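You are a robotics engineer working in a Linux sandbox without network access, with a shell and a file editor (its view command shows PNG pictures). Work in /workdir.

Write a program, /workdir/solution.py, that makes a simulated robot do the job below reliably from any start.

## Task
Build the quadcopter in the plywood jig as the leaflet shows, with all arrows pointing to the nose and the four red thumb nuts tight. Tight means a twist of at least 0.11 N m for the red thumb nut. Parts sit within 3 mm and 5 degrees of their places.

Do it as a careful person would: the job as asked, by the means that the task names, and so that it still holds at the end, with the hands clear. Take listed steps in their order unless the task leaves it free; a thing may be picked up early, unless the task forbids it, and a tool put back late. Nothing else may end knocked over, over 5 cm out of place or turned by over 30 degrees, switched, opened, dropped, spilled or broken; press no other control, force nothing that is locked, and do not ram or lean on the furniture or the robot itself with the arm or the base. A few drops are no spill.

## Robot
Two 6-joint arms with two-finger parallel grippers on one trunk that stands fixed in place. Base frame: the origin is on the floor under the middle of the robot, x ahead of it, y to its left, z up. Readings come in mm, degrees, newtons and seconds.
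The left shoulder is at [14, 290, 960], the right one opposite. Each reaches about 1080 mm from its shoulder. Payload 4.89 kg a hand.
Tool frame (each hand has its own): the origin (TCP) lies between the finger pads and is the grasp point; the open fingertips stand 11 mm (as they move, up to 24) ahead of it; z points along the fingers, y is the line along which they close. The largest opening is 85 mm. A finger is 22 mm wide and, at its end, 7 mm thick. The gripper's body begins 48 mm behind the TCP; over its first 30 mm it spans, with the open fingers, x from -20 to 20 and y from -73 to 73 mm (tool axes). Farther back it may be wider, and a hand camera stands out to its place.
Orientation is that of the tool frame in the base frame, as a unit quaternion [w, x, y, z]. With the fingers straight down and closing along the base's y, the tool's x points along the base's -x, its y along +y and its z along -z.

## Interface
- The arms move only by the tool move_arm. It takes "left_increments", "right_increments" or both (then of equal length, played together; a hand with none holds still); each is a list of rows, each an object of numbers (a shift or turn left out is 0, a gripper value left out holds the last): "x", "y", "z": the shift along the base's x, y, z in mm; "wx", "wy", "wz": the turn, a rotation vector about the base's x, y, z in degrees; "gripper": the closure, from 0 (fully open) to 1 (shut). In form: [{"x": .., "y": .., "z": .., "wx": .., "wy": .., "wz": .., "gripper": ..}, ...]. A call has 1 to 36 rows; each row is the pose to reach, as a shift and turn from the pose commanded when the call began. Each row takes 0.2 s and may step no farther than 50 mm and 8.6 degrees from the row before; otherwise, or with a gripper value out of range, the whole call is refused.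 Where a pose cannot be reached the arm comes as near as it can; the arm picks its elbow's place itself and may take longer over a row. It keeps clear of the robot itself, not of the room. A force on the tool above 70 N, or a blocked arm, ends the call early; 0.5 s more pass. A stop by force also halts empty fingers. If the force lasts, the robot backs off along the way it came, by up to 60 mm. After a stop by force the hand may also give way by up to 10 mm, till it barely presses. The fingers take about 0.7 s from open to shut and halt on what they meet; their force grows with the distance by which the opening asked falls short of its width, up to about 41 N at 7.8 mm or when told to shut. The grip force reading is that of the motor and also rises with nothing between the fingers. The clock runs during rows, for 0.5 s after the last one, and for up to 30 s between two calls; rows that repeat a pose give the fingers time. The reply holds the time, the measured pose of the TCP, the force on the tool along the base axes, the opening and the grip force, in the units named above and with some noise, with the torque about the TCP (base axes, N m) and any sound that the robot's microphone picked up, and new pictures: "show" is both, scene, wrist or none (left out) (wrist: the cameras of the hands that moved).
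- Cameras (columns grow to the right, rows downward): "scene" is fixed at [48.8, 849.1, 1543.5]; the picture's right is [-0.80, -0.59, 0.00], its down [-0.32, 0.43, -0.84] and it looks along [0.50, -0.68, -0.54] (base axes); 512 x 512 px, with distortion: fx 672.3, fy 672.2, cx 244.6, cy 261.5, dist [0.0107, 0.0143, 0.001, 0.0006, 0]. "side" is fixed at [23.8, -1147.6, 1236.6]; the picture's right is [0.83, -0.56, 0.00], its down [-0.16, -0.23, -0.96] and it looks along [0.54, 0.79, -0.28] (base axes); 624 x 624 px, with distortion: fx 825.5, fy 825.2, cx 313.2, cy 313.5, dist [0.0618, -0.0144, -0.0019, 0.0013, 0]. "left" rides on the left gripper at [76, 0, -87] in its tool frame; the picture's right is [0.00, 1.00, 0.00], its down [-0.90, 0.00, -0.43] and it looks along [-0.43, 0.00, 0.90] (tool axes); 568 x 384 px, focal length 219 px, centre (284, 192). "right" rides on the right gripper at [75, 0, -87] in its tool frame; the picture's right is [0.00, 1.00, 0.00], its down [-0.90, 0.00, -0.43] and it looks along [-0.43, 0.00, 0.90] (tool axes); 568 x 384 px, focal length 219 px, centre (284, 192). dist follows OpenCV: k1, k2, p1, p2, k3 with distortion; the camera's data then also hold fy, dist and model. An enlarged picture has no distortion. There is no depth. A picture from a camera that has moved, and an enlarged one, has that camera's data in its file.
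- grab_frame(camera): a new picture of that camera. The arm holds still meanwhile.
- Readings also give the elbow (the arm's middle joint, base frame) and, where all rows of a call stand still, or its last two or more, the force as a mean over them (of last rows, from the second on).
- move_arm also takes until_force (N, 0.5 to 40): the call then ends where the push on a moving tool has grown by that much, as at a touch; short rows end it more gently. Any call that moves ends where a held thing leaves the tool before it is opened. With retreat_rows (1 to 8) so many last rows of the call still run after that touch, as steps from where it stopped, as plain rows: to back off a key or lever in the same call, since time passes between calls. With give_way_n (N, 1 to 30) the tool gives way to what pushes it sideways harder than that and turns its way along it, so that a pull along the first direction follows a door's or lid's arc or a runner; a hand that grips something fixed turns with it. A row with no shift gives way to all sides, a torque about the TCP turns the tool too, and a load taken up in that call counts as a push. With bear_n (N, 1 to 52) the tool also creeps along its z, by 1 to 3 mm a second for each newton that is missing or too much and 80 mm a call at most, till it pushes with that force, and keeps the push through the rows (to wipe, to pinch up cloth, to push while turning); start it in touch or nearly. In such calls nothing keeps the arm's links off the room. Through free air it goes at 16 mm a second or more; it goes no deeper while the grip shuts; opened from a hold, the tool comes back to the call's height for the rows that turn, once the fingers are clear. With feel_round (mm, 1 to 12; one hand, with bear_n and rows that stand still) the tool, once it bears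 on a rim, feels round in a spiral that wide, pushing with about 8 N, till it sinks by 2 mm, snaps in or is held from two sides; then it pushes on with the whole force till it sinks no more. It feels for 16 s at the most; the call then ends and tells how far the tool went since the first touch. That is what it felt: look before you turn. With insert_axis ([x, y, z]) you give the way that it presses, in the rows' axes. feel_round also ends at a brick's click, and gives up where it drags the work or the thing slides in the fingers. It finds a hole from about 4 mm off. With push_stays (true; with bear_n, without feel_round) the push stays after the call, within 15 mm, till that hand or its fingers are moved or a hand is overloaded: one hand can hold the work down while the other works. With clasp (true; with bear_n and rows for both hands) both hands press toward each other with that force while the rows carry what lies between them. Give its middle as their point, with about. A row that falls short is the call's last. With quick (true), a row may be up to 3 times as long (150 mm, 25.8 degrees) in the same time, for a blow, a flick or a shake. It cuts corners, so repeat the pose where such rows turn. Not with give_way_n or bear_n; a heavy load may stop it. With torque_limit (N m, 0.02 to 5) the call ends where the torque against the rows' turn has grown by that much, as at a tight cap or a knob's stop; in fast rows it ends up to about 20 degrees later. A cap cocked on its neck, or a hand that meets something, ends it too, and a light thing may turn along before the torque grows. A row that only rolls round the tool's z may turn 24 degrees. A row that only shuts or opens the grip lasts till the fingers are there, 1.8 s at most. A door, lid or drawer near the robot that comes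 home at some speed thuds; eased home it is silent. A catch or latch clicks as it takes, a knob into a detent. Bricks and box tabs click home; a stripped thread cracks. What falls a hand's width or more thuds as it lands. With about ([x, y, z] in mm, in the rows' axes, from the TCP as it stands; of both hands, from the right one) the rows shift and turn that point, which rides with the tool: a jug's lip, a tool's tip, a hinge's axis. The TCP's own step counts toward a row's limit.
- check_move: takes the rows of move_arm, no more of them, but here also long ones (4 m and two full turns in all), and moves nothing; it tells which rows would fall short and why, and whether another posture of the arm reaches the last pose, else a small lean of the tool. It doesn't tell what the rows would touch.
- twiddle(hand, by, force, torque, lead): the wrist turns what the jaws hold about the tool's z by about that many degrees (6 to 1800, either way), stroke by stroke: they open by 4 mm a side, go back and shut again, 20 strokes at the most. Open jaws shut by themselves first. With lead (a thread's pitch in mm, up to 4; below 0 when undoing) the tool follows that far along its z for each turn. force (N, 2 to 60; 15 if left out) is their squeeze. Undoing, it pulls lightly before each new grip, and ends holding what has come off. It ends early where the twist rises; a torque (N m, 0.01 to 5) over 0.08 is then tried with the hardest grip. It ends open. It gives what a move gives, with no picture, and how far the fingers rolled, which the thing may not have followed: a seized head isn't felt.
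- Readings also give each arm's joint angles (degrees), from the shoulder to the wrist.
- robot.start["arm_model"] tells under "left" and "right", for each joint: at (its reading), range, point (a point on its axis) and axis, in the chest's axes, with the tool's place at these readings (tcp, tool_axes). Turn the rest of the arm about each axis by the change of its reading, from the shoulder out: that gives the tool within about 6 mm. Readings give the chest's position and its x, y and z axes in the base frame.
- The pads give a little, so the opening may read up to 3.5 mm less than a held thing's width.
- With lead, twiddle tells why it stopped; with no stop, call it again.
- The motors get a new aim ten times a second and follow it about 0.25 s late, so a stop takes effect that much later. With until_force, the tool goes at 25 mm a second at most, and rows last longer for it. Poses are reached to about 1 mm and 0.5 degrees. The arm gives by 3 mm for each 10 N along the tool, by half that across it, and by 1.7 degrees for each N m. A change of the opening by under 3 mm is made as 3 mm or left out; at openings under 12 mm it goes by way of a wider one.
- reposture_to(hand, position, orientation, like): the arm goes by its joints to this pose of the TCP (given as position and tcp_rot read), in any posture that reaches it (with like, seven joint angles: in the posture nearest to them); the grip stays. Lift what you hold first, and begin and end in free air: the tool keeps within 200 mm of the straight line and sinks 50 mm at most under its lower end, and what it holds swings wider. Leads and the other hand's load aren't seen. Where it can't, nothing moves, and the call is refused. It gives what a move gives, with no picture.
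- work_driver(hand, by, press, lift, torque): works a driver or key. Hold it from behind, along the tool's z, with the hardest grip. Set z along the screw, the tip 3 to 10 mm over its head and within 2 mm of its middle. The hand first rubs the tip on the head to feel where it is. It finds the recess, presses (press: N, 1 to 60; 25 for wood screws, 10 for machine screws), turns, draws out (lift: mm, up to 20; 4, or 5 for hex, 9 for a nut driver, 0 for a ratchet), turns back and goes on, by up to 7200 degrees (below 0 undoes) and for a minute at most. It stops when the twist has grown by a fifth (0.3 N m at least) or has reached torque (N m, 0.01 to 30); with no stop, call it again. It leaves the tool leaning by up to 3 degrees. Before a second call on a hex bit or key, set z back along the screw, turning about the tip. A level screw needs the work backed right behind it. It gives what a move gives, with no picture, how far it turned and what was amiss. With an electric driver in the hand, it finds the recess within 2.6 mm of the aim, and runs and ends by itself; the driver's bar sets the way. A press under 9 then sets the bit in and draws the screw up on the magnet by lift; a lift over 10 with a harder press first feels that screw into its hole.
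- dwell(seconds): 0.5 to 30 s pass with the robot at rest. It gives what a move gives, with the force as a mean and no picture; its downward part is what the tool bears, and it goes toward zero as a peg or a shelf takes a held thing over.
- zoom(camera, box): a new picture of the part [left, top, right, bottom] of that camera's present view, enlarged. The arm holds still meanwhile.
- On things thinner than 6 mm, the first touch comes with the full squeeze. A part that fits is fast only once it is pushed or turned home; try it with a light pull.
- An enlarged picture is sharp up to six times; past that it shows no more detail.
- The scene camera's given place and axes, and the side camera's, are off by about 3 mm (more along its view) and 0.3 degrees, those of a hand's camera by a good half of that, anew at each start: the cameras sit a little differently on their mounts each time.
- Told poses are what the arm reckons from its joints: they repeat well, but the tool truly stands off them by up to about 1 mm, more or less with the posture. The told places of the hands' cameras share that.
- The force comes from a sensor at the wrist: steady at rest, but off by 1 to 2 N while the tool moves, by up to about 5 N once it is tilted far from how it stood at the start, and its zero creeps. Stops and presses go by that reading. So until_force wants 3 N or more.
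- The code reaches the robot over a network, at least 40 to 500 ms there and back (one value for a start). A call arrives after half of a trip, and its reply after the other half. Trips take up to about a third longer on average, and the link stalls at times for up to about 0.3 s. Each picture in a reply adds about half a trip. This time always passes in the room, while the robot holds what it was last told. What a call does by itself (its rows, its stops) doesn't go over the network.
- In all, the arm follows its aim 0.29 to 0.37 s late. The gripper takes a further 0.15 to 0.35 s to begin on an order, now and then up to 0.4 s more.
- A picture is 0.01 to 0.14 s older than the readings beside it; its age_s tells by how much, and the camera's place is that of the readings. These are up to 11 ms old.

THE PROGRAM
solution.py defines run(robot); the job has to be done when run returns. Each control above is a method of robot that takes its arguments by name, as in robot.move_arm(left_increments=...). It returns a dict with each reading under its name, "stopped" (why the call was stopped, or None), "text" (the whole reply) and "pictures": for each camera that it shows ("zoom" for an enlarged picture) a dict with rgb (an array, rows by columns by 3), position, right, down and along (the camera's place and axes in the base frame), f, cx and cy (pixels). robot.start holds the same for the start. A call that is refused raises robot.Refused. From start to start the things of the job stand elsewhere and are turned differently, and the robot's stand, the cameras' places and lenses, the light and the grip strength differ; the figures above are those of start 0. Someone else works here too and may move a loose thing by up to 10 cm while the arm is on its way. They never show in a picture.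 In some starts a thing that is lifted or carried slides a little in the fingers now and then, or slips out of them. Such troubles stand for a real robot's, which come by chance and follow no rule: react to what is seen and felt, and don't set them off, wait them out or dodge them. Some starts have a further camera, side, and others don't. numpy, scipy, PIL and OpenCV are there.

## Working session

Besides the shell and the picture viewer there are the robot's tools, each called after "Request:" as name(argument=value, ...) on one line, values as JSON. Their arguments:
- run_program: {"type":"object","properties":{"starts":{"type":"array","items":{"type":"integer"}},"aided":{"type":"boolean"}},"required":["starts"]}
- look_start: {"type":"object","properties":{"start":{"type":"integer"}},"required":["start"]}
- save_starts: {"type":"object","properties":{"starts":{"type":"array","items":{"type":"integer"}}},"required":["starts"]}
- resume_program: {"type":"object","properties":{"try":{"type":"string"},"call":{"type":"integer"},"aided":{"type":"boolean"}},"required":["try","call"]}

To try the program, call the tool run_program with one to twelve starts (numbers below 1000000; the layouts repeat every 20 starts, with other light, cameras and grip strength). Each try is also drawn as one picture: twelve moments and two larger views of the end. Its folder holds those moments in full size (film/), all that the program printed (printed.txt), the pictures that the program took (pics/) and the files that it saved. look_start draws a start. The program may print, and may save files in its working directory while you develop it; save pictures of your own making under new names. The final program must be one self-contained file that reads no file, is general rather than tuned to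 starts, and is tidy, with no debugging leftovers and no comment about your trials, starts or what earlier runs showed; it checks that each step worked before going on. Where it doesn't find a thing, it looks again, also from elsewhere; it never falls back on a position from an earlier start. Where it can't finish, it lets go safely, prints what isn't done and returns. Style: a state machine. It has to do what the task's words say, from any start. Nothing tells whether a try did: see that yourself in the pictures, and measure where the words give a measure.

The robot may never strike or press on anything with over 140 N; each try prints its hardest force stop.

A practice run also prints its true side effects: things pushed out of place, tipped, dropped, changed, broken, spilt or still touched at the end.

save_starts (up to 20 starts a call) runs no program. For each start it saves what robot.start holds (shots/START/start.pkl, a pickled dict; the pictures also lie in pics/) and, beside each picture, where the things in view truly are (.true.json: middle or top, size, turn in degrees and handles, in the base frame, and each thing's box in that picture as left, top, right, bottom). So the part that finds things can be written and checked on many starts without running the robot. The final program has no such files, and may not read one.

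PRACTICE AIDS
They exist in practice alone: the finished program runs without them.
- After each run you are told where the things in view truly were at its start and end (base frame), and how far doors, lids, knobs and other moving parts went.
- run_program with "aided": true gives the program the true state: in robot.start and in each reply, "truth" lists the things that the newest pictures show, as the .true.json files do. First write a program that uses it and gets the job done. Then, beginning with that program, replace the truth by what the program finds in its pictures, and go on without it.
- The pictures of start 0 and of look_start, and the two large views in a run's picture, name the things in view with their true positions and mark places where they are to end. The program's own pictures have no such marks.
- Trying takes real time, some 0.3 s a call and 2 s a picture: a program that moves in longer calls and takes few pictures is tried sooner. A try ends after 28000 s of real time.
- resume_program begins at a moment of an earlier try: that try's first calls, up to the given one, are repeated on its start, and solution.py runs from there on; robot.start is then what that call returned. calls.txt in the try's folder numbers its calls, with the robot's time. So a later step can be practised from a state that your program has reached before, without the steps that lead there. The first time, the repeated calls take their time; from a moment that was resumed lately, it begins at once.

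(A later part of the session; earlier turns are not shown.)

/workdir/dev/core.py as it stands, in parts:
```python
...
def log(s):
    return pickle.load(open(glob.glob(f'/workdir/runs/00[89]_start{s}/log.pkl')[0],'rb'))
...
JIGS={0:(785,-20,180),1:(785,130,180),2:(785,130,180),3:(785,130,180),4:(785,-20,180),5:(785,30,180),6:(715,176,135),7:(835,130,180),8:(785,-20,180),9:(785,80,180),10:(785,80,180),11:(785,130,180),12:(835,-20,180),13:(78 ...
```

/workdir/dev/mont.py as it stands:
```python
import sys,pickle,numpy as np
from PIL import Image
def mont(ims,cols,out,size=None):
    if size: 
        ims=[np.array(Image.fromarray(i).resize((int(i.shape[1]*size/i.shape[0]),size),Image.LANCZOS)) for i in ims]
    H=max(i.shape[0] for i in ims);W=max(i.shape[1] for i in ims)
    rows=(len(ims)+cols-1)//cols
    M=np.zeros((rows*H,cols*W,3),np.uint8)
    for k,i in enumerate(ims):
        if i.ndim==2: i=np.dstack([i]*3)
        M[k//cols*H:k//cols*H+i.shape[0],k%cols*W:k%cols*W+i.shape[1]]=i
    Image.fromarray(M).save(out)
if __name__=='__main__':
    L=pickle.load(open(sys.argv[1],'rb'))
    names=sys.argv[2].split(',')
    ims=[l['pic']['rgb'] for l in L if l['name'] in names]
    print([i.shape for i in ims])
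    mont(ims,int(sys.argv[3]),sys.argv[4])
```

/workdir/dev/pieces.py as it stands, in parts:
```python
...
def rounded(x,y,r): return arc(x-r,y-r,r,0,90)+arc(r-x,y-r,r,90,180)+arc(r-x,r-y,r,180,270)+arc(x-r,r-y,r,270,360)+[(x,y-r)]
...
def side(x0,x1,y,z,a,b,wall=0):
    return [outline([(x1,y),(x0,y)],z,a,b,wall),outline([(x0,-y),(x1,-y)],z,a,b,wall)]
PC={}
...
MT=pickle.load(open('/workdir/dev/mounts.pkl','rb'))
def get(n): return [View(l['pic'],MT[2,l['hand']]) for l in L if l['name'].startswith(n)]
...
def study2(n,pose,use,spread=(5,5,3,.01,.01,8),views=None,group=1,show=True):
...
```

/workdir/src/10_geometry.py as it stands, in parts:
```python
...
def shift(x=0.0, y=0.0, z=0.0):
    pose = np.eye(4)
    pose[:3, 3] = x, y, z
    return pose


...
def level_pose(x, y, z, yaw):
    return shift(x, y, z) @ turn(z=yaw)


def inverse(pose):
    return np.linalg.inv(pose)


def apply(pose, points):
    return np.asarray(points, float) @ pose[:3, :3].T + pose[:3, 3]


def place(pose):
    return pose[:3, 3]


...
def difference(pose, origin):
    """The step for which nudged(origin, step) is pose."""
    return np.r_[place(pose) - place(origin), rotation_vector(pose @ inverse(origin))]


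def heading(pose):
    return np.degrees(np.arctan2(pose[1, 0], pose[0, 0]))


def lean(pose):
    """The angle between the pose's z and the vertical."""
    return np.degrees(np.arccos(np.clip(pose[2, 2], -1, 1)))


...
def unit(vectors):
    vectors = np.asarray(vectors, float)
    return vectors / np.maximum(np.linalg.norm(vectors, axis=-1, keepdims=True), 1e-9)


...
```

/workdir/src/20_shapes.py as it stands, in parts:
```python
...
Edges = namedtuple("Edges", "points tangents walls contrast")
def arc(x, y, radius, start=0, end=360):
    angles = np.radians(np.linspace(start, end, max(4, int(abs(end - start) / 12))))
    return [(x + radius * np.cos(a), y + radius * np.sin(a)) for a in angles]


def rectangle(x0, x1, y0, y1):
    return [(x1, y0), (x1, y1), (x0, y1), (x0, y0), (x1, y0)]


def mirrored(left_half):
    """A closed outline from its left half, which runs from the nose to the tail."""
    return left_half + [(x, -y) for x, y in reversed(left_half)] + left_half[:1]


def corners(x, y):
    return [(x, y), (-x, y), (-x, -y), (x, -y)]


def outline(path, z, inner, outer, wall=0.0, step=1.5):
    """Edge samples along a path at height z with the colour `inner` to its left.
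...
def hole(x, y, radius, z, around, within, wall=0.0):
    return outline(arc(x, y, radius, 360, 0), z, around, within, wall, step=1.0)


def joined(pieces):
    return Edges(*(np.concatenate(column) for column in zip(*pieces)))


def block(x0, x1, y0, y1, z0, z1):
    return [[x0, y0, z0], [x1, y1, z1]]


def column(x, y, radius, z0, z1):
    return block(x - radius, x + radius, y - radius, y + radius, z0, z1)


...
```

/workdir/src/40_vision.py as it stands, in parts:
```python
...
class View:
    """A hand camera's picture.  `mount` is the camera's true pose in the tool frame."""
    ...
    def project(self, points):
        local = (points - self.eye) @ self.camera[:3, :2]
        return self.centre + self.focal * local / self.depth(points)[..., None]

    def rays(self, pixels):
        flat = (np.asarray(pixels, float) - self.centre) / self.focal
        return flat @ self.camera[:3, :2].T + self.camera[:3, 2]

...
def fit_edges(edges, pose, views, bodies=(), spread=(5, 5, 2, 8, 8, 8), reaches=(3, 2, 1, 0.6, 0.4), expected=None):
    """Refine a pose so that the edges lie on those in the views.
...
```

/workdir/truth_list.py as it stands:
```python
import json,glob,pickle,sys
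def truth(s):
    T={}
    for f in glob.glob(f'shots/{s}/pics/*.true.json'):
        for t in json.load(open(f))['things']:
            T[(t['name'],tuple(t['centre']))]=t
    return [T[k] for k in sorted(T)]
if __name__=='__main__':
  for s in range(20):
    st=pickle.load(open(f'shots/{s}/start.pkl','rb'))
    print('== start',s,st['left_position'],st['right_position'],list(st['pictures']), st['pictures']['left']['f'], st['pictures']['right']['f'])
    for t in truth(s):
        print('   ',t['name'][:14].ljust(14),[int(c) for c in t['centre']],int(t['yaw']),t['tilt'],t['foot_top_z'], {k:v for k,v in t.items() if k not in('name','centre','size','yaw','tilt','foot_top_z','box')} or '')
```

View /workdir/v/a.png

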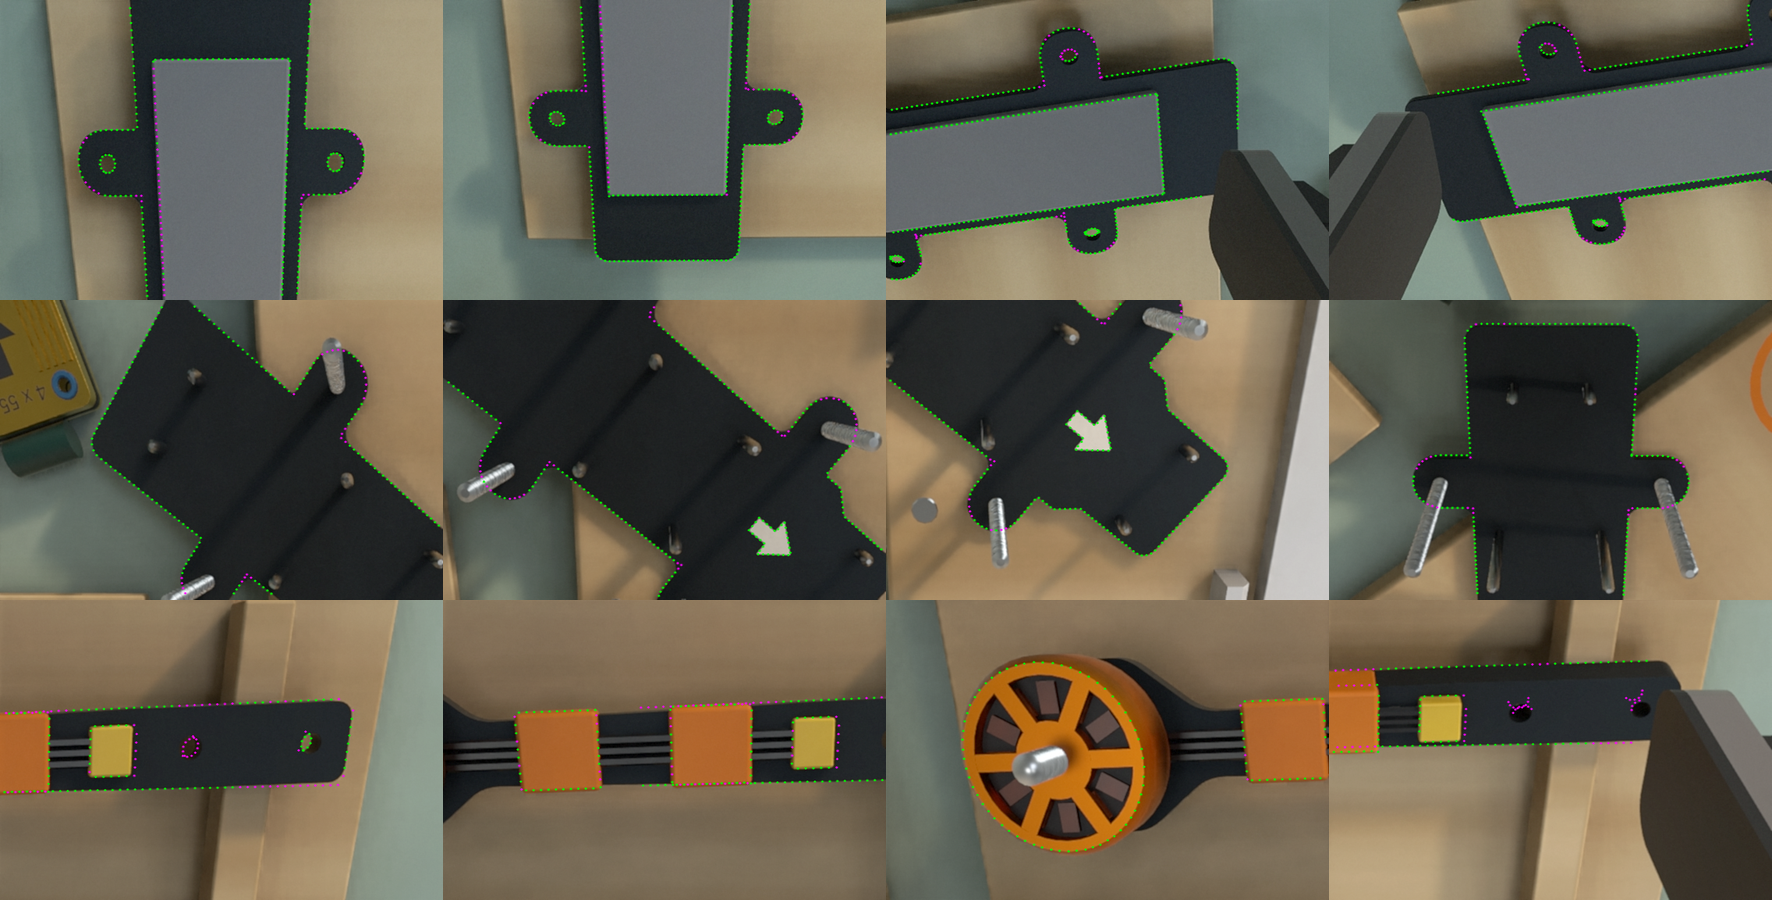

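```bash
cd /workdir; cat >> dev/pieces.py <<'E'
def rect(v,pose,z,xr,yr,k,grid=5,ax=(0,1),g=.5):
    xs=np.arange(xr[0],xr[1],1/k);ys=np.arange(yr[1],yr[0],-1/k)
    Xg,Yg=np.meshgrid(xs,ys); Pl=np.full(Xg.shape+(3,),float(z)); Pl[...,ax[0]]=Xg; Pl[...,ax[1]]=Yg
    uv=v.project(apply(pose,Pl)).astype(np.float32)
    im=cv2.remap(v.rgb,uv[...,0],uv[...,1],cv2.INTER_CUBIC)
    im=(255*(im/255.)**g).astype(np.uint8); ov=im.copy()
    for x in range(int(np.ceil(xr[0]/grid)*grid),int(xr[1])+1,grid):
        u=int(round((x-xr[0])*k)); cv2.line(ov,(u,0),(u,im.shape[0]),(0,255,255),1); [cv2.putText(i,str(x),(u+2,12),0,.4,(255,0,255),1) for i in(im,ov)]
    for y in range(int(np.ceil(yr[0]/grid)*grid),int(yr[1])+1,grid):
        u=int(round((yr[1]-y)*k)); cv2.line(ov,(0,u),(im.shape[1],u),(0,255,255),1); [cv2.putText(i,str(y),(2,u-2),0,.4,(255,0,255),1) for i in(im,ov)]
    return cv2.addWeighted(im,.75,ov,.25,0)
E
cat > dev/t17.py <<'E'
from pieces import *
a=get('arm')
PC['arm']=dict(b1=[outline(rectangle(73.7,89.3,-7.1,7.1),7.5,'orange','black',2)],b2=[outline(rectangle(103.7,119.3,-7.1,7.1),7.5,'orange','black',2)],
   beam=side(20,70,7.3,6,'black','ground',6),beam2=side(92,102,7,6,'black','ground',6),end=[outline([(15,4),(15,-4)],6,'black','ground',6)],
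   plug=[outline(rectangle(57.3,65,-4.5,4.5),8,'yellow','black',2)],
   h1=[hole(21.9,0,1.75,6,'grey','black')],h2=[hole(45.6,0,2.2,6,'grey','black')],
   motor=[outline(arc(150.5,0,15.9),26,'orange','black')])
ims=study2('arm',level_pose(695.9,467,757,-88.2),['b1','b2','plug','beam'],spread=(5,5,5,.5,.5,8),group=3)
P=joined([joined(PC['arm'][k]) for k in['b1','b2','plug','beam']])
ims=[]
for g in range(4):
    f=fit_edges(P,level_pose(695.9,467,757,-88.2),a[3*g:3*g+3],spread=(.5,.5,.3,.2,.2,.5),reaches=(1,.6,.4))
    print(difference(f.pose,level_pose(695.9,467,757,-88.2)),a[3*g].eye-[695.9,467,757])
    ims.append(np.hstack([rect(a[3*g],f.pose,6,(10,70),(-13,13),12),rect(a[3*g+1],f.pose,7.5,(65,135),(-13,13),12)]))
mont(ims,1,'v/a.png')
E
python dev/t17.py
```

```text
arm [696.   466.89 756.58] -88.22 0.14 T [0.27 0.38 0.32]
    b1     [-0.   -0.    0.   -0.    0.24] 0.71
    b2     [ 0.08  0.14 -0.09  0.    0.25] 0.61
    beam   [ 0.    0.21 -0.29  0.14 -0.1 ] 0.8
    beam2  [-0.    0.43 -0.45 -0.42 -0.02] 0.91
    end    [-0.05 -0.    0.08  0.05  0.  ] 1.0
    plug   [0.35 0.2  0.12 0.04 0.43] 0.86
    h1     [ 0.01  0.09 -0.14 -0.06  0.  ] 0.52
    h2     [ 0.02  0.2  -0.2   0.04  0.  ] 0.8
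    motor  [ 0.21  0.63 -0.49 -0.03  0.  ] 0.7
[ 0.41 -0.08 -0.01  0.02 -0.01 -0.07] [-13.11 -90.44 200.65]
[-0.24  0.   -0.01 -0.03 -0.02  0.04] [-117.91  -90.44  175.75]
[ 0.3   0.01  0.01 -0.02 -0.   -0.1 ] [   4.14 -212.31  175.75]
[-0.   -0.01  0.02 -0.    0.   -0.11] [  3.77  31.01 175.25]
```

View /workdir/v/a.png

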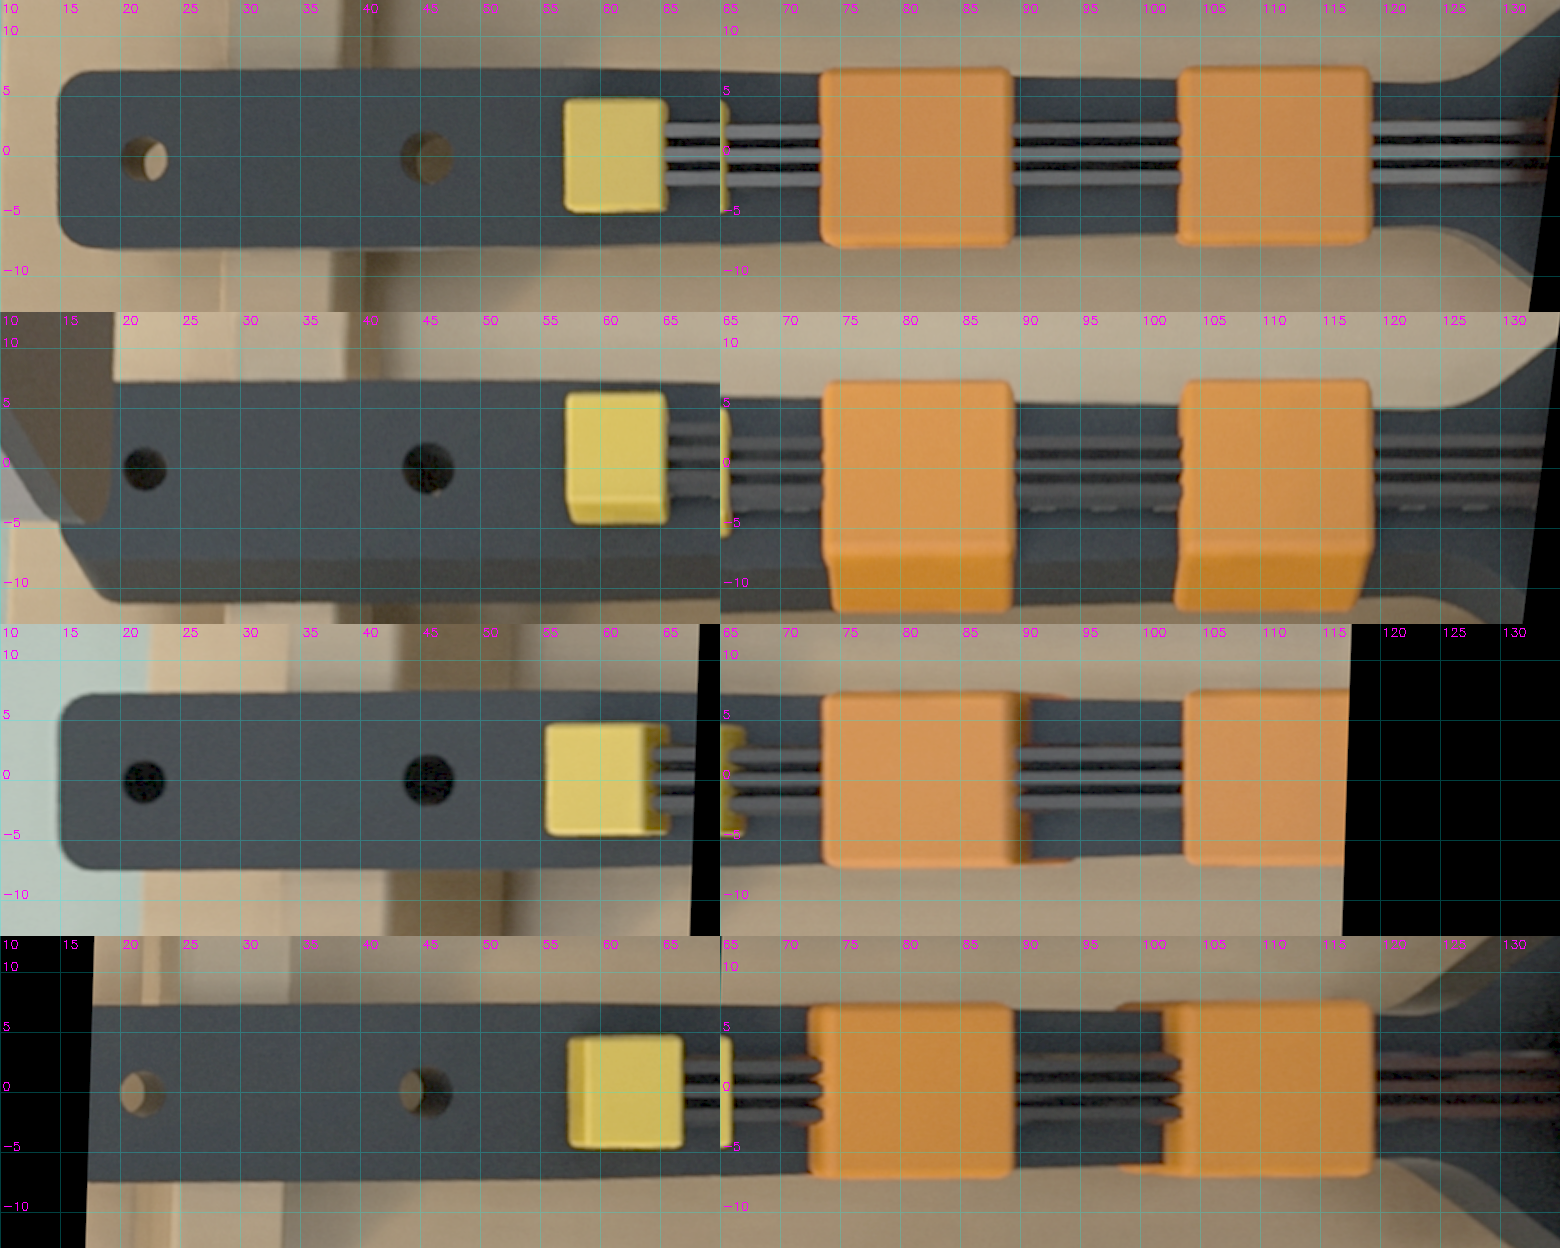

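```bash
cd /workdir; cat > dev/t18.py <<'E'
from pieces import *
a=get('plate'); P=level_pose(776.75,27.14,751.8,52.03)
for g in range(4): print(apply(inverse(P),a[3*g].eye))
ims=[]
for v in (a[4],a[7],a[10]):
    e=apply(inverse(P),v.eye)
    ims.append(rect(v,P,15.25,(-40,40),(-5,55),7,ax=(0,2)) if abs(e[1])>abs(e[0]) else rect(v,P,15.25,(-40,40),(-5,55),7,ax=(1,2)))
ims.append(rect(a[3],P,-62,(-40,40),(-5,55),7,ax=(1,2))); ims.append(rect(a[11],P,13,(20,100),(-5,55),7,ax=(0,2)));ims.append(rect(a[8],P,13,(20,100),(-5,55),7,ax=(0,2)))
mont(ims,3,'v/a.png')
L6=pickle.load(open('runs/006_start1/log.pkl','rb'))
ims=[(255*(l['pic']['rgb']/255.)**.8).astype(np.uint8) for l in L6 if l['name']=='cradle']; print(len(ims))
ims+=[v.rgb for v in get('spacer')+get('nut')]
mont(ims,4,'v/b.png',size=290)
E
python dev/t18.py
```

```text
[-10.63  12.69 209.16]
[-122.24   -0.55  183.75]
[ -0.7  121.63 183.95]
[ 95.32  74.63 184.05]
6
```

View /workdir/v/a.png

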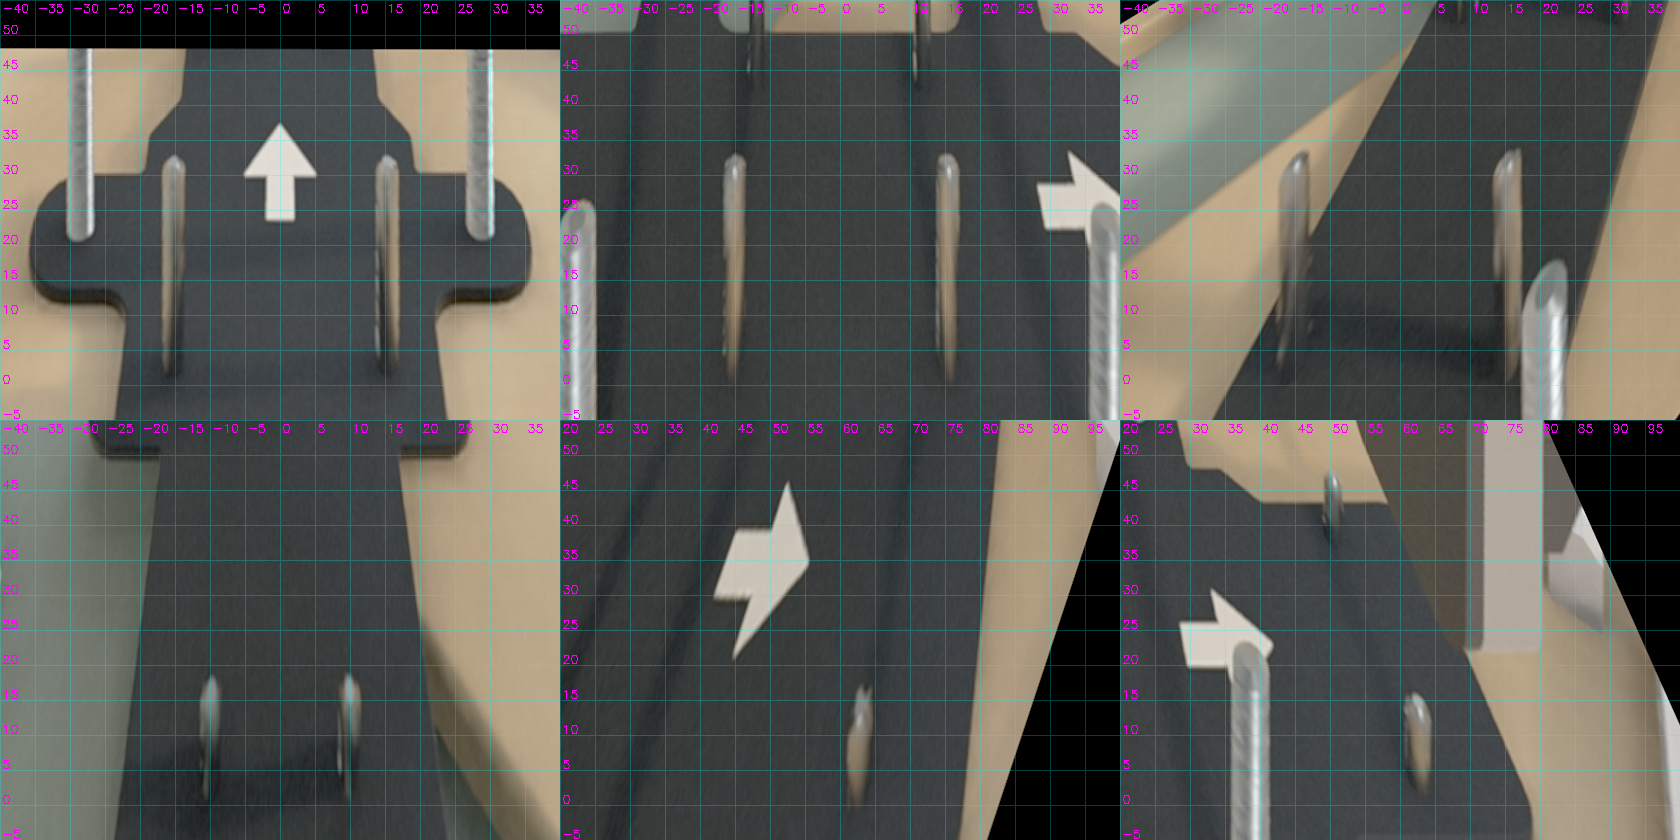

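View /workdir/v/b.png

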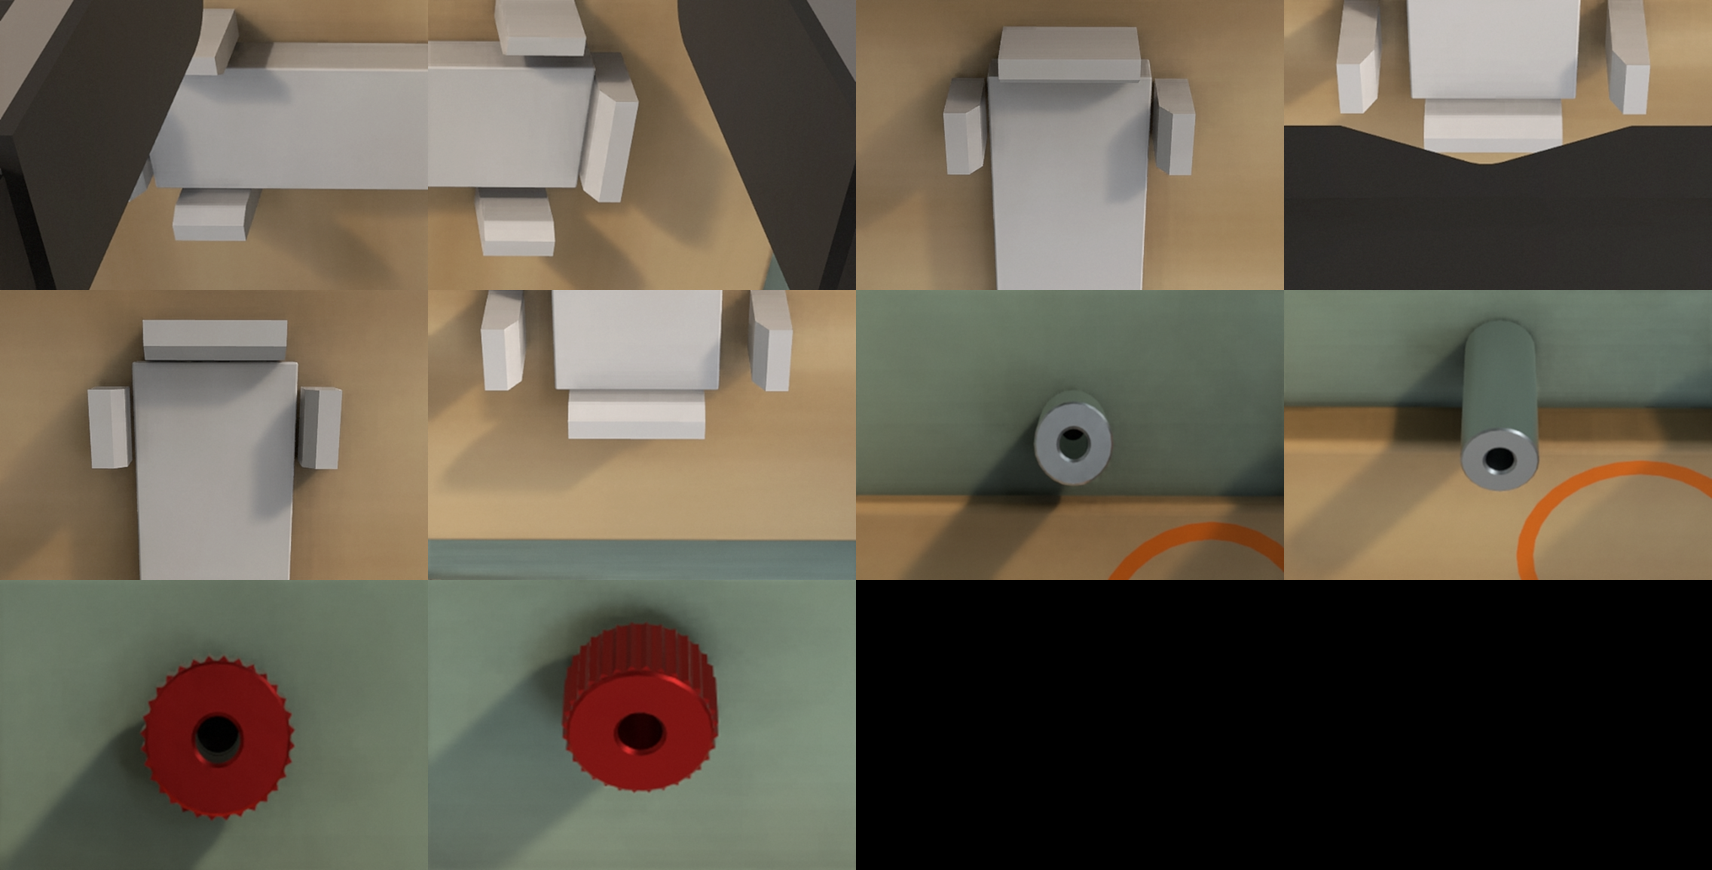

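```bash
cd /workdir; cat > dev/t19.py <<'E'
from pieces import *
L6=pickle.load(open('runs/006_start1/log.pkl','rb'))
vs=[View(l['pic'],MT[1,l['hand']]) for l in L6 if l['name']=='cradle']
he=[View(l['pic'],MT[1,l['hand']]) for l in L6 if l['name'] in('he','jigtile')]
f=fit_edges(JIG_EDGES,level_pose(785,130,752,180),he,spread=(5,5,5,.01,.01,3),reaches=(4,2,1,.6)); J=f.pose; print(place(J),heading(J),f.support)
def tri(obs):
    A=np.zeros((3,3));b=np.zeros(3)
    for k,(u,w) in obs:
        v=vs[k]; px=(np.array([u-428*(k%4),w-290*(k//4)])+.5)*384/290-.5; d=unit(v.rays(px));P=np.eye(3)-np.outer(d,d);A+=P;b+=P@v.eye
    return apply(inverse(J),np.linalg.solve(A,b))
print([apply(inverse(J),v.eye) for v in vs])
print('rail front corner',tri([(2,(988,78)),(4,(133,362))]),tri([(2,(1151,77)),(4,(297,363))]))
print('rail rear corner',tri([(3,(1412,98)),(5,(556,388))]),tri([(3,(1577,98)),(5,(718,389))]))
print('front end guide top',tri([(2,(999,59)),(4,(143,321))]),tri([(2,(1140,59)),(4,(287,321))]))
print('front side guide top',tri([(2,(944,112)),(4,(88,389))]),tri([(2,(948,174)),(4,(92,468))]))
print('rear side guide top',tri([(3,(1337,65)),(5,(481,329))]),tri([(3,(1341,113)),(5,(486,390))]))
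print('rear end guide top',tri([(3,(1424,152)),(5,(568,438))]))
for n,c,z in(('spacer',(628,91),740),('nut',(623,142),740)):
    vv=get(n); print([apply(inverse(shift(*c,z)),v.eye) for v in vv])
PC['spacer']=dict(hole=[hole(0,0,2.2,30,'white','black')],top=[outline(arc(0,0,6),30,'white','grey',step=1)])
study2('spacer',level_pose(644,212,740,0),['hole','top']); study2('nut',level_pose(623,142,740,0),['rim','hole'])
E
python dev/t19.py
```

```text
[785.31 129.99 751.9 ] -179.9437804085572 0.5503169572107766
[array([ -15.27, -186.48,  187.49]), array([ -15.37, -186.48,  187.39]), array([171.5 ,  -0.6 , 167.38]), array([171.6 ,  -0.6 , 167.28]), array([ 81.6 ,  -0.51, 197.68]), array([ 81.7 ,  -0.51, 197.68])]
rail front corner [77.85 16.68  8.32] [ 77.71 -16.8    7.5 ]
rail rear corner [-77.21  16.76   8.15] [-77.72 -16.95   7.73]
front end guide top [85.21 13.89 13.48] [ 85.26 -13.95  13.43]
front side guide top [73.   25.36 13.64] [57.87 25.41 13.88]
rear side guide top [-57.53  30.35  14.36] [-72.91  30.36  13.95]
rear end guide top [-85.19  14.15  14.11]
[array([ -1.51, 119.47, 205.35]), array([-106.41,  120.37,  180.45])]
[array([-17.61,  -0.94, 208.85]), array([-122.71,   -0.43,  168.75])]
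spacer [643.3  211.47 739.36] 0.88 0.0 T [0.01 0.14 0.04]
    hole   [-0.    0.   -0.    0.03  0.  ] 0.96
    top    [ 0.12 -0.09  0.48 -0.21  0.  ] 0.62
nut [622.73 141.21 738.81] -0.62 0.0 T [0.14 0.13 0.13]
    rim    [ 0.    0.    0.   -0.29 -0.89] 0.52
    hole   [-0.09  0.   -0.05 -0.05  0.  ] 0.93
```

```bash
cd /workdir; python - <<'E'
s=open('src/20_shapes.py').read()
s=s.replace('''def mirrored(left_half):''','''def rounded(x, y, radius):
    """A rectangle about the origin with half sides x and y and round corners."""
    a, b = x - radius, y - radius
    return mirrored(arc(a, b, radius, 0, 90) + arc(-a, b, radius, 90, 180))


def arrow(tail, neck, tip, shaft, head):
    return mirrored([(tip, 0), (neck, head), (neck, shaft), (tail, shaft)])


def mirrored(left_half):''')
s=s.replace('''def joined(pieces):''','''def flanks(left_path, z, inner, outer, wall=0.0):
    """An open outline on the left side, running tailward, and its mirror image."""
    right_path = [(x, -y) for x, y in reversed(left_path)]
    return joined([outline(path, z, inner, outer, wall) for path in (left_path, right_path)])


def joined(pieces):''')
s=s.replace('''def block(x0''','''def spots(xs, ys, z):
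    """A grid of points at height z, mirrored to both sides."""
    return np.array([(x, side * y, z) for x in xs for y in ys for side in (1, -1)], float)


def ring_spots(x, radius, z):
    return np.array([(a, b, z) for a, b in arc(x, 0, radius)[::3]])


def block(x0''')
open('src/20_shapes.py','w').write(s)
E
cat > src/30_models.py <<'E'
# ---------------------------------------------------------------- the gripper

WIDE_OPEN = 85.0


def fingertip_lead(opening):
    """How far the fingertips stand ahead of the TCP."""
    return np.sqrt(57.5 ** 2 - (opening / 2 - 5.5) ** 2) - 33.1


def gripper_blocks(opening, margin=0.0):
    """The fingers, their linkage and the palm in the tool frame."""
    tip, inner = fingertip_lead(opening), opening / 2
    blocks = [block(-38, 38, -38, 38, -150, -75), block(-20, 20, -20, 20, -75, -48)]
    for x, near, far, z0, z1 in ((11, inner, inner + 7.5, tip - 38, tip),
                                 (9, inner + 6, inner + 14, tip - 38, tip - 17),
                                 (13.5, inner + 1, inner + 27, tip - 55, tip - 36),
                                 (20, min(inner, 14), max(inner + 31, 62), -90, tip - 46)):
        blocks += [block(-x, x, near, far, z0, z1), block(-x, x, -far, -near, z0, z1)]
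    return np.array(blocks, float) + np.array([[-margin], [margin]])


def open_gripper_edges():
    """Straight edges of the open pads and of the palm, as the hand's camera sees them."""
    dark_on_left = [((-10.39, -42.44, -24.77), (-11.11, -42.79, 4.53)), ((-6.18, -42.82, 11.96), (5.15, -42.68, 11.63)),
                    ((9.53, -43.66, 10.26), (9.10, -50.05, 10.92)), ((11.14, -44.10, 5.29), (11.15, -44.10, -24.85)),
                    ((10.91, -49.39, -24.60), (11.15, -49.21, 5.19)), ((10.77, -7.81, -48.20), (10.85, -14.85, -48.25)),
                    ((10.65, -0.53, -50.09), (10.66, -6.84, -48.41)), ((10.36, -15.38, -48.60), (10.05, -15.46, -50.10))]
    lines = np.array(dark_on_left)
    lines = np.concatenate([lines, lines[:, ::-1] * [1, -1, 1]])
    starts, legs = lines[:, :1], lines[:, 1:] - lines[:, :1]
    points = (starts + legs * np.linspace(0.04, 0.96, 12)[:, None]).reshape(-1, 3)
    return Edges(points, np.repeat(unit(legs[:, 0]), 12, axis=0), np.zeros(len(points)),
                 np.tile(unit([-1, -1, -1]), (len(points), 1)))


# ---------------------------------------------------------------- the jig and the parts

# edges: for measuring.  blocks: the room it takes.  looks: (colour, points) pairs for finding
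# it, where "-colour" means any other colour.
Model = namedtuple("Model", "edges blocks looks")

STUDS, POSTS, RINGS = corners(32, 32), corners(15.25, 15.25), corners(106.07, 106.07)
STUD_TOP, POST_TOP, PIN_TOP = 49.0, 32.5, 17.5
BOARD_THICKNESS, RAIL_TOP = 12.0, 8.0
PLATE_THICKNESS, BEAM_THICKNESS, DECK_THICKNESS = 2.5, 5.8, 2.0
ESC_HEIGHT, SPACER_HEIGHT, NUT_HEIGHT = 10.0, 30.0, 12.0

JIG = Model(
    joined([outline(arc(x, y, 20.85), 0, "orange" if x > 0 else "blue", "wood", step=3) for x, y in RINGS]
           + [outline(arc(x, y, 17.97), 0, "wood", "orange" if x > 0 else "blue", step=3) for x, y in RINGS]
           + [outline(arrow(90, 106.5, 121, 4, 11.6), 0, "black", "wood")]),
    [block(-128, 128, -128, 128, -BOARD_THICKNESS, 0), block(-78, 78, -17, 17, 0, RAIL_TOP),
     block(78.3, 85.3, -14, 14, 0, 14), block(-85.3, -78.3, -14, 14, 0, 14),
     block(58, 73, 18.3, 25.3, 0, 14), block(58, 73, -25.3, -18.3, 0, 14),
     block(-73, -58, 23.3, 30.3, 0, 14), block(-73, -58, -30.3, -23.3, 0, 14)],
    [("white", spots(range(-72, 73, 12), (0, 12), RAIL_TOP)), ("wood", spots(range(-45, 46, 15), (28, 40), 0)),
     ("wood", spots((-120, -95, 95), (25, 45), 0)), ("black", spots((96, 103, 109, 112), (1.5,), 0)),
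     ("-wood", spots((-140, 140), (0, 40, 80), -BOARD_THICKNESS))])


def eared_edges(left_nose, z):
    """The outline that the stud plate and the deck share, but for the nose."""
    ears = [flanks([(x + 7.9, 26)] + arc(x, 32, 7.9, 0, 180) + [(x - 7.9, 26)], z, "black", "ground", z) for x in (32, -32)]
    sides = [flanks(path, z, "black", "ground", z) for path in (
        [(77.9, 0)] + left_nose, [(21, 22.9), (-21, 22.9)], [(-43, 22.9)] + arc(-73.9, 18.9, 4, 90, 180) + [(-77.9, 0)])]
    return ears + sides


def eared_blocks(z):
    return [block(-78, 78, -23, 23, 0, z), block(24, 40, -40, 40, 0, z), block(-40, -24, -40, 40, 0, z)]


BESIDE_EARS = np.r_[spots((-70, -50, -12, 0, 12, 50, 70), (29,), 1), spots((-84, 84), (0, 12), 1)]

PLATE = Model(
    joined(eared_edges(arc(73.9, 13.9, 4, 0, 90) + [(52, 17.9), (46, 22.9), (43, 22.9)], PLATE_THICKNESS)
           + [outline(arrow(32.9, 39.4, 47.5, 2.3, 6), PLATE_THICKNESS, "white", "black", step=1)]),
    eared_blocks(PLATE_THICKNESS) + [column(x, y, 2, 0, STUD_TOP) for x, y in STUDS]
    + [column(x, y, 1.5, 0, POST_TOP) for x, y in POSTS]
    + [column(x, y, 1.5, 0, PIN_TOP) for x, y in ((62, 13), (62, -13), (-62, 10), (-62, -10))],
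    [("black", spots((-72, -50, -30, -5, 5, 25, 56, 72), (3, 13), 2)), ("black", spots((-32, 32), (26, 36), 2)),
     ("white", spots((36, 40, 42), (0.5,), 2.5)), ("-black", BESIDE_EARS)])

DECK = Model(
    joined(eared_edges(arc(73.9, 18.9, 4, 0, 90) + [(43, 22.9)], DECK_THICKNESS)
           + [hole(x, y, 2.3, DECK_THICKNESS, "black", "ground", DECK_THICKNESS) for x, y in STUDS]
           + [outline(rectangle(-54.8, 54.8, -17.8, 17.8), 4.6, "grey", "black", step=3)]),
    eared_blocks(DECK_THICKNESS) + [block(-55, 55, -18, 18, 0, 5)],
    [("black", spots((-73, -61, 61, 73), (4, 16), 2)), ("black", spots((-32, 32), (25, 37), 2)),
     ("grey", spots(range(-48, 49, 16), (3, 13), 5)), ("-black", BESIDE_EARS)])


def motor_arm(colour):
    """An arm's origin is where the middle of the quadcopter will be."""
    top = BEAM_THICKNESS
    sides = [flanks(path, top, "black", "ground", top) for path in (
        [(102, 6.55), (90.5, 6.8)], [(72, 7.1), (50, 7.5), (18, 7.3)], [(14.55, 4.5), (14.55, 0)])]
    bands = [outline(rectangle(x, x + 15.6, -7.1, 7.1), 7.5, colour, "black", 1.7) for x in (73.35, 103.4)]
    return Model(
        joined(sides + bands + [outline(rectangle(57.3, 65, -4.5, 4.5), 8.2, "yellow", "black", 2.4),
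                                outline(arc(150, 0, 15.9), 25.5, colour, "grey", step=4)]),
        [block(14.5, 135, -7.5, 7.5, 0, top), block(57, 119, -7.2, 7.2, 0, 8), column(150, 0, 16.5, -10.5, 26),
         column(150, 0, 3, 26, 40)],
        [(colour, spots((77, 85, 107, 115), (3.5,), 7.5)), (colour, ring_spots(150, 14, 25.5)),
         ("black", spots((19, 29, 37, 52), (3.5,), top)), ("yellow", spots((61,), (1,), 8.2)),
         ("-black", np.r_[spots((20, 40, 60, 96), (14,), top), spots((7,), (2,), top)])])


ESC = Model(
    joined([outline(arrow(-9, -1, 9, 2.7, 7.4), 9.6, "black", "gold", step=1)]
           + [outline(arc(x, y, 3.35), 10.4, "blue", "gold", step=1) for x, y in POSTS]
           + [hole(x, y, 1.8, 10.4, "blue", "black") for x, y in POSTS]),
    [block(-21, 21, -21, 21, 0, 10.5), block(-31, -21, -10, 10, 0, 10)],
    [("gold", np.r_[spots((-9, 0, 9), (11, 18), 10), spots((13, 18), (3, 8), 10)]),
     ("black", spots((-7, -3, 1, 4), (0.5,), 10)), ("-gold", spots((-15.25, 15.25), (15.25,), 10)),
     ("black", spots((-26,), (2, 6), 8)), ("-gold", np.r_[spots((-12, 12), (29,), 5), spots((29,), (4, 14), 5)])])

FLIGHT_CONTROLLER = Model(
    joined([outline(arrow(-4.6, 1.45, 8.7, 2.1, 5.2), 7.5, "white", "black", step=1)]
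           + [hole(x, y, 1.8, 8.3, "blue", "black") for x, y in POSTS]
           + [outline(rectangle(-11.3, 11.3, y, y + 4.5), 8.15, "white", "purple", 3.7) for y in (15, -19.5)]),
    [block(-19.5, 19.5, -19.5, 19.5, 0, 8.5)],
    [("purple", np.r_[spots((13,), (1, 7), 4.5), spots((-10, -17), (8.5,), 4.5), spots((-9, 9), (12.5,), 4.5)]),
     ("white", spots((-8, 0, 8), (17.2,), 8)), ("white", spots((-2, 1, 3), (0.3,), 7.5)),
     ("-purple", spots((-15,), (1, 2), 7.5)), ("-purple", np.r_[spots((-12, 12), (26,), 4), spots((-26, 26), (8,), 4)])])

POD = Model(
    joined([flanks([(10, 8.95), (-10, 8.95)], 24.6, "black", "yellow"),
            flanks([(11, 10)] + rounded(11, 17.5, 3.5)[:14] + [(-11, 10)], 24.4, "yellow", "ground", 24.4)]
           + [hole(0, y, 1.9, 24.5, "yellow", "black") for y in (13, -13)]),
    [block(-11, 11, -17.5, 17.5, 0, 24.5), block(11, 22, -7, 7, 8, 23)],
    [("yellow", spots((-7, -4, 4, 7), (11.5, 15), 24.5)), ("black", spots((-8, 0, 8), (2, 6), 24.5)),
     ("black", spots((15, 18), (1, 3), 20)), ("-black", spots((-17,), (1, 4), 20))])

TRANSMITTER = Model(
    joined([outline(rounded(14, 16, 3), 11.3, "green", "ground", 11.3)]
           + [hole(0, y, 1.9, 11.4, "green", "black") for y in (10, -10)]),
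    [block(-14, 14, -16, 16, 0, 11.5), block(-36, -14, -3, 3, 4, 22), block(-49, -34, -6, 6, 16, 31)],
    [("green", spots((-10, -6, 6, 10), (4, 12), 11.4)), ("black", spots((-44, -40), (0, 2), 26)),
     ("-green", np.r_[spots((-8, 8), (25,), 6), spots((23,), (3, 11), 6)])])

SPACER = Model(
    joined([hole(0, 0, 2.2, SPACER_HEIGHT, "white", "black"),
            outline(arc(0, 0, 5.8), SPACER_HEIGHT, "white", "ground", step=1.5)]),
    [column(0, 0, 6, 0, SPACER_HEIGHT)],
    [("steel", ring_spots(0, 4.3, SPACER_HEIGHT))])

NUT = Model(
    joined([hole(0, 0, 2.35, NUT_HEIGHT - 0.5, "red", "black"),
            outline(arc(0, 0, 7.75), NUT_HEIGHT - 0.5, "red", "ground", NUT_HEIGHT - 1, step=1)]),
    [column(0, 0, 8, 0, NUT_HEIGHT)],
    [("red", ring_spots(0, 5.2, NUT_HEIGHT)), ("-red", ring_spots(0, 15, NUT_HEIGHT / 2))])

MODELS = {"stud plate": PLATE, "orange arm": motor_arm("orange"), "blue arm": motor_arm("blue"),
          "speed controller": ESC, "flight controller": FLIGHT_CONTROLLER, "video transmitter": TRANSMITTER,
          "camera pod": POD, "spacer": SPACER, "battery deck": DECK, "thumb nut": NUT}

E
cat >> dev/core.py <<'E'
MT=pickle.load(open('/workdir/dev/mounts.pkl','rb'))
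NAME={'stud plate':'stud plate','orange motor arm':'orange arm','blue motor arm':'blue arm','speed controller':'speed controller','flight controller':'flight controller','video transmitter':'video transmitter','camera pod':'camera pod','frame spacer':'spacer','battery deck':'battery deck','red thumb nut':'thumb nut'}
CENTRE={'stud plate':(0,0,24.5),'orange arm':(90.8,0,14.6),'blue arm':(90.8,0,14.6),'speed controller':(-5.3,0,5.3),'flight controller':(0,0,4.5),'video transmitter':(-17.5,0,15.6),'camera pod':(5.5,0,12.3),'spacer':(0,0,15),'battery deck':(0,0,2.5),'thumb nut':(0,0,6)}
def true_pose(t):
    k=NAME[t['name']]
    return k,level_pose(*t['centre'],t['yaw']-(0 if 'arm' in k else 90))@shift(*(-np.array(CENTRE[k])))
def survey(s): return [View(l['pic'],MT[s,l['hand']]) for l in log(s) if l['name']=='survey']
E
cat > dev/t20.py <<'E'
from core import *
from collections import defaultdict
out={};C=defaultdict(list)
for s in range(20):
    vs=survey(s); P=[]
    f=fit_edges(JIG.edges,level_pose(*JIGS[s][:2],752,JIGS[s][2]),vs,spread=(9,9,1,.01,.01,3),reaches=(9,6,4,2,1,.6)); P.append(('jig',f.pose,f.support))
    for t in truth(s):
        k,p=true_pose(t); tl=max(t['tilt'],.01)
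        f=fit_edges(MODELS[k].edges,p,vs,spread=(3,3,1+tl/2,tl,tl,2),reaches=(4,3,2,1,.6)); P.append((k,f.pose,f.support))
        if f.support<.5 or abs(lean(f.pose)-t['tilt'])>1.5: print(s,k,round(f.support,2),f.count,difference(f.pose,p),t['tilt'])
    print(s,'jig',place(P[0][1]),round(heading(P[0][1]),1),round(P[0][2],2))
    out[s]=P
pickle.dump(out,open('dev/poses.pkl','wb'))
E
time python dev/t20.py
```

```text
0 spacer 0.39 76 [-1.62  0.1  -0.83  0.   -0.   -0.  ] 0
0 spacer 0.43 76 [-1.94 -0.39 -0.96  0.   -0.   -0.03] 0
0 jig [784.27 -20.24 750.79] 180.0 0.78
1 thumb nut 0.48 128 [-0.26 -1.1  -0.58 -0.   -0.    0.01] 0
1 jig [785.42 130.   752.35] -180.0 0.71
2 spacer 0.48 147 [-0.11  0.05  0.25  0.   -0.    0.  ] 0
2 spacer 0.45 38 [-2.12  2.2  -0.13 -0.   -0.    0.01] 0
2 thumb nut 0.48 128 [-1.37  0.08  0.49 -0.   -0.    0.07] 0
2 jig [784.63 129.51 752.01] -180.0 0.74
3 thumb nut 0.48 77 [-0.61  0.96 -0.02 -0.   -0.    0.02] 0
3 speed controller 0.39 752 [-0.3  -0.06  0.75 -0.    0.    0.16] 0
3 jig [784.07 129.63 752.5 ] -180.0 0.89
4 orange arm 0.73 264 [  2.02   0.88 -10.51  -1.81  -4.92   0.08] 8
4 jig [785.41 -20.   752.14] -180.0 0.73
5 flight controller 0.38 320 [ 0.7  -0.4   1.52  0.    0.    0.32] 0
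5 spacer 0.33 76 [ 0.41  0.13 -0.61 -0.    0.    0.03] 0
5 thumb nut 0.43 166 [ 0.65 -0.64 -0.02 -0.    0.   -0.05] 0
5 thumb nut 0.47 192 [-3.   -0.59 -0.41 -0.   -0.   -0.11] 0
5 speed controller 0.47 752 [ 0.93 -0.81 -0.3   0.    0.    0.01] 0
5 jig [785.66  29.8  752.56] -179.9 0.63
6 jig [717.94 173.18 752.2 ] 135.0 0.72
7 spacer 0.45 76 [-0.37  1.85 -0.02 -0.   -0.   -0.02] 0
7 thumb nut 0.41 128 [-0.18 -0.06  0.99  0.    0.   -0.01] 0
7 jig [833.95 129.62 752.4 ] -180.0 0.74
8 speed controller 0.08 752 [ 0.25 -0.22 -0.66 -0.    0.   -1.34] 0
8 jig [785.6  -20.08 751.96] -180.0 0.73
9 jig [785.97  79.34 752.44] 179.9 0.82
10 spacer 0.39 76 [-0.6   1.33 -0.55 -0.   -0.   -0.01] 0
10 spacer 0.43 69 [-1.58  2.03 -0.5  -0.   -0.   -0.03] 0
10 thumb nut 0.43 81 [-0.14  0.31 -0.05 -0.    0.   -0.02] 0
10 jig [784.54  79.96 752.12] 180.0 0.8
11 speed controller 0.44 752 [-0.13  0.09 -0.86 -0.   -0.   -0.46] 0
11 jig [784.92 130.65 751.23] 179.9 0.64
12 jig [836.1  -19.85 751.16] 180.0 0.71
13 jig [785.27  80.07 751.31] 179.9 0.61
14 thumb nut 0.48 128 [-0.25 -0.81 -0.56  0.    0.   -0.02] 0
14 jig [784.5   79.71 752.03] 180.0 0.68
15 thumb nut 0.48 128 [ 0.67 -1.18 -0.77 -0.   -0.   -0.04] 0
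15 jig [717.34 173.96 752.  ] 135.0 0.62
16 jig [784.72  30.6  752.6 ] 180.0 0.65
17 spacer 0.43 152 [ 1.53  0.57 -0.85 -0.    0.   -0.04] 0
17 spacer 0.47 38 [ 0.24  0.91 -0.03 -0.   -0.   -0.  ] 0
17 jig [784.87  30.7  752.01] 180.0 0.67
18 blue arm 0.31 1111 [-2.04 -0.22 -3.26  0.    0.    0.09] 0
18 flight controller 0.09 457 [ 0.79 -0.57  0.43 -0.   -0.    0.31] 0
18 orange arm 0.32 618 [ 1.08 -0.73 -3.25 -5.46  2.38 -2.81] 5
18 orange arm 0.26 738 [ 2.36 -0.65  3.33 -0.   -0.   -2.61] 0
18 thumb nut 0.41 128 [ 1.3   0.23  0.15  0.   -0.    0.04] 0
18 stud plate 0.33 1848 [ 1.42  0.14  1.23  0.   -0.   -0.52] 0
18 jig [780.73  79.29 754.71] -179.9 0.59
19 spacer 0.46 76 [ 0.92  1.22 -0.57 -0.    0.   -0.02] 0
19 jig [834.46  81.08 751.83] -180.0 0.66
real	0m9.439s
user	0m9.277s
sys	0m0.259s
```

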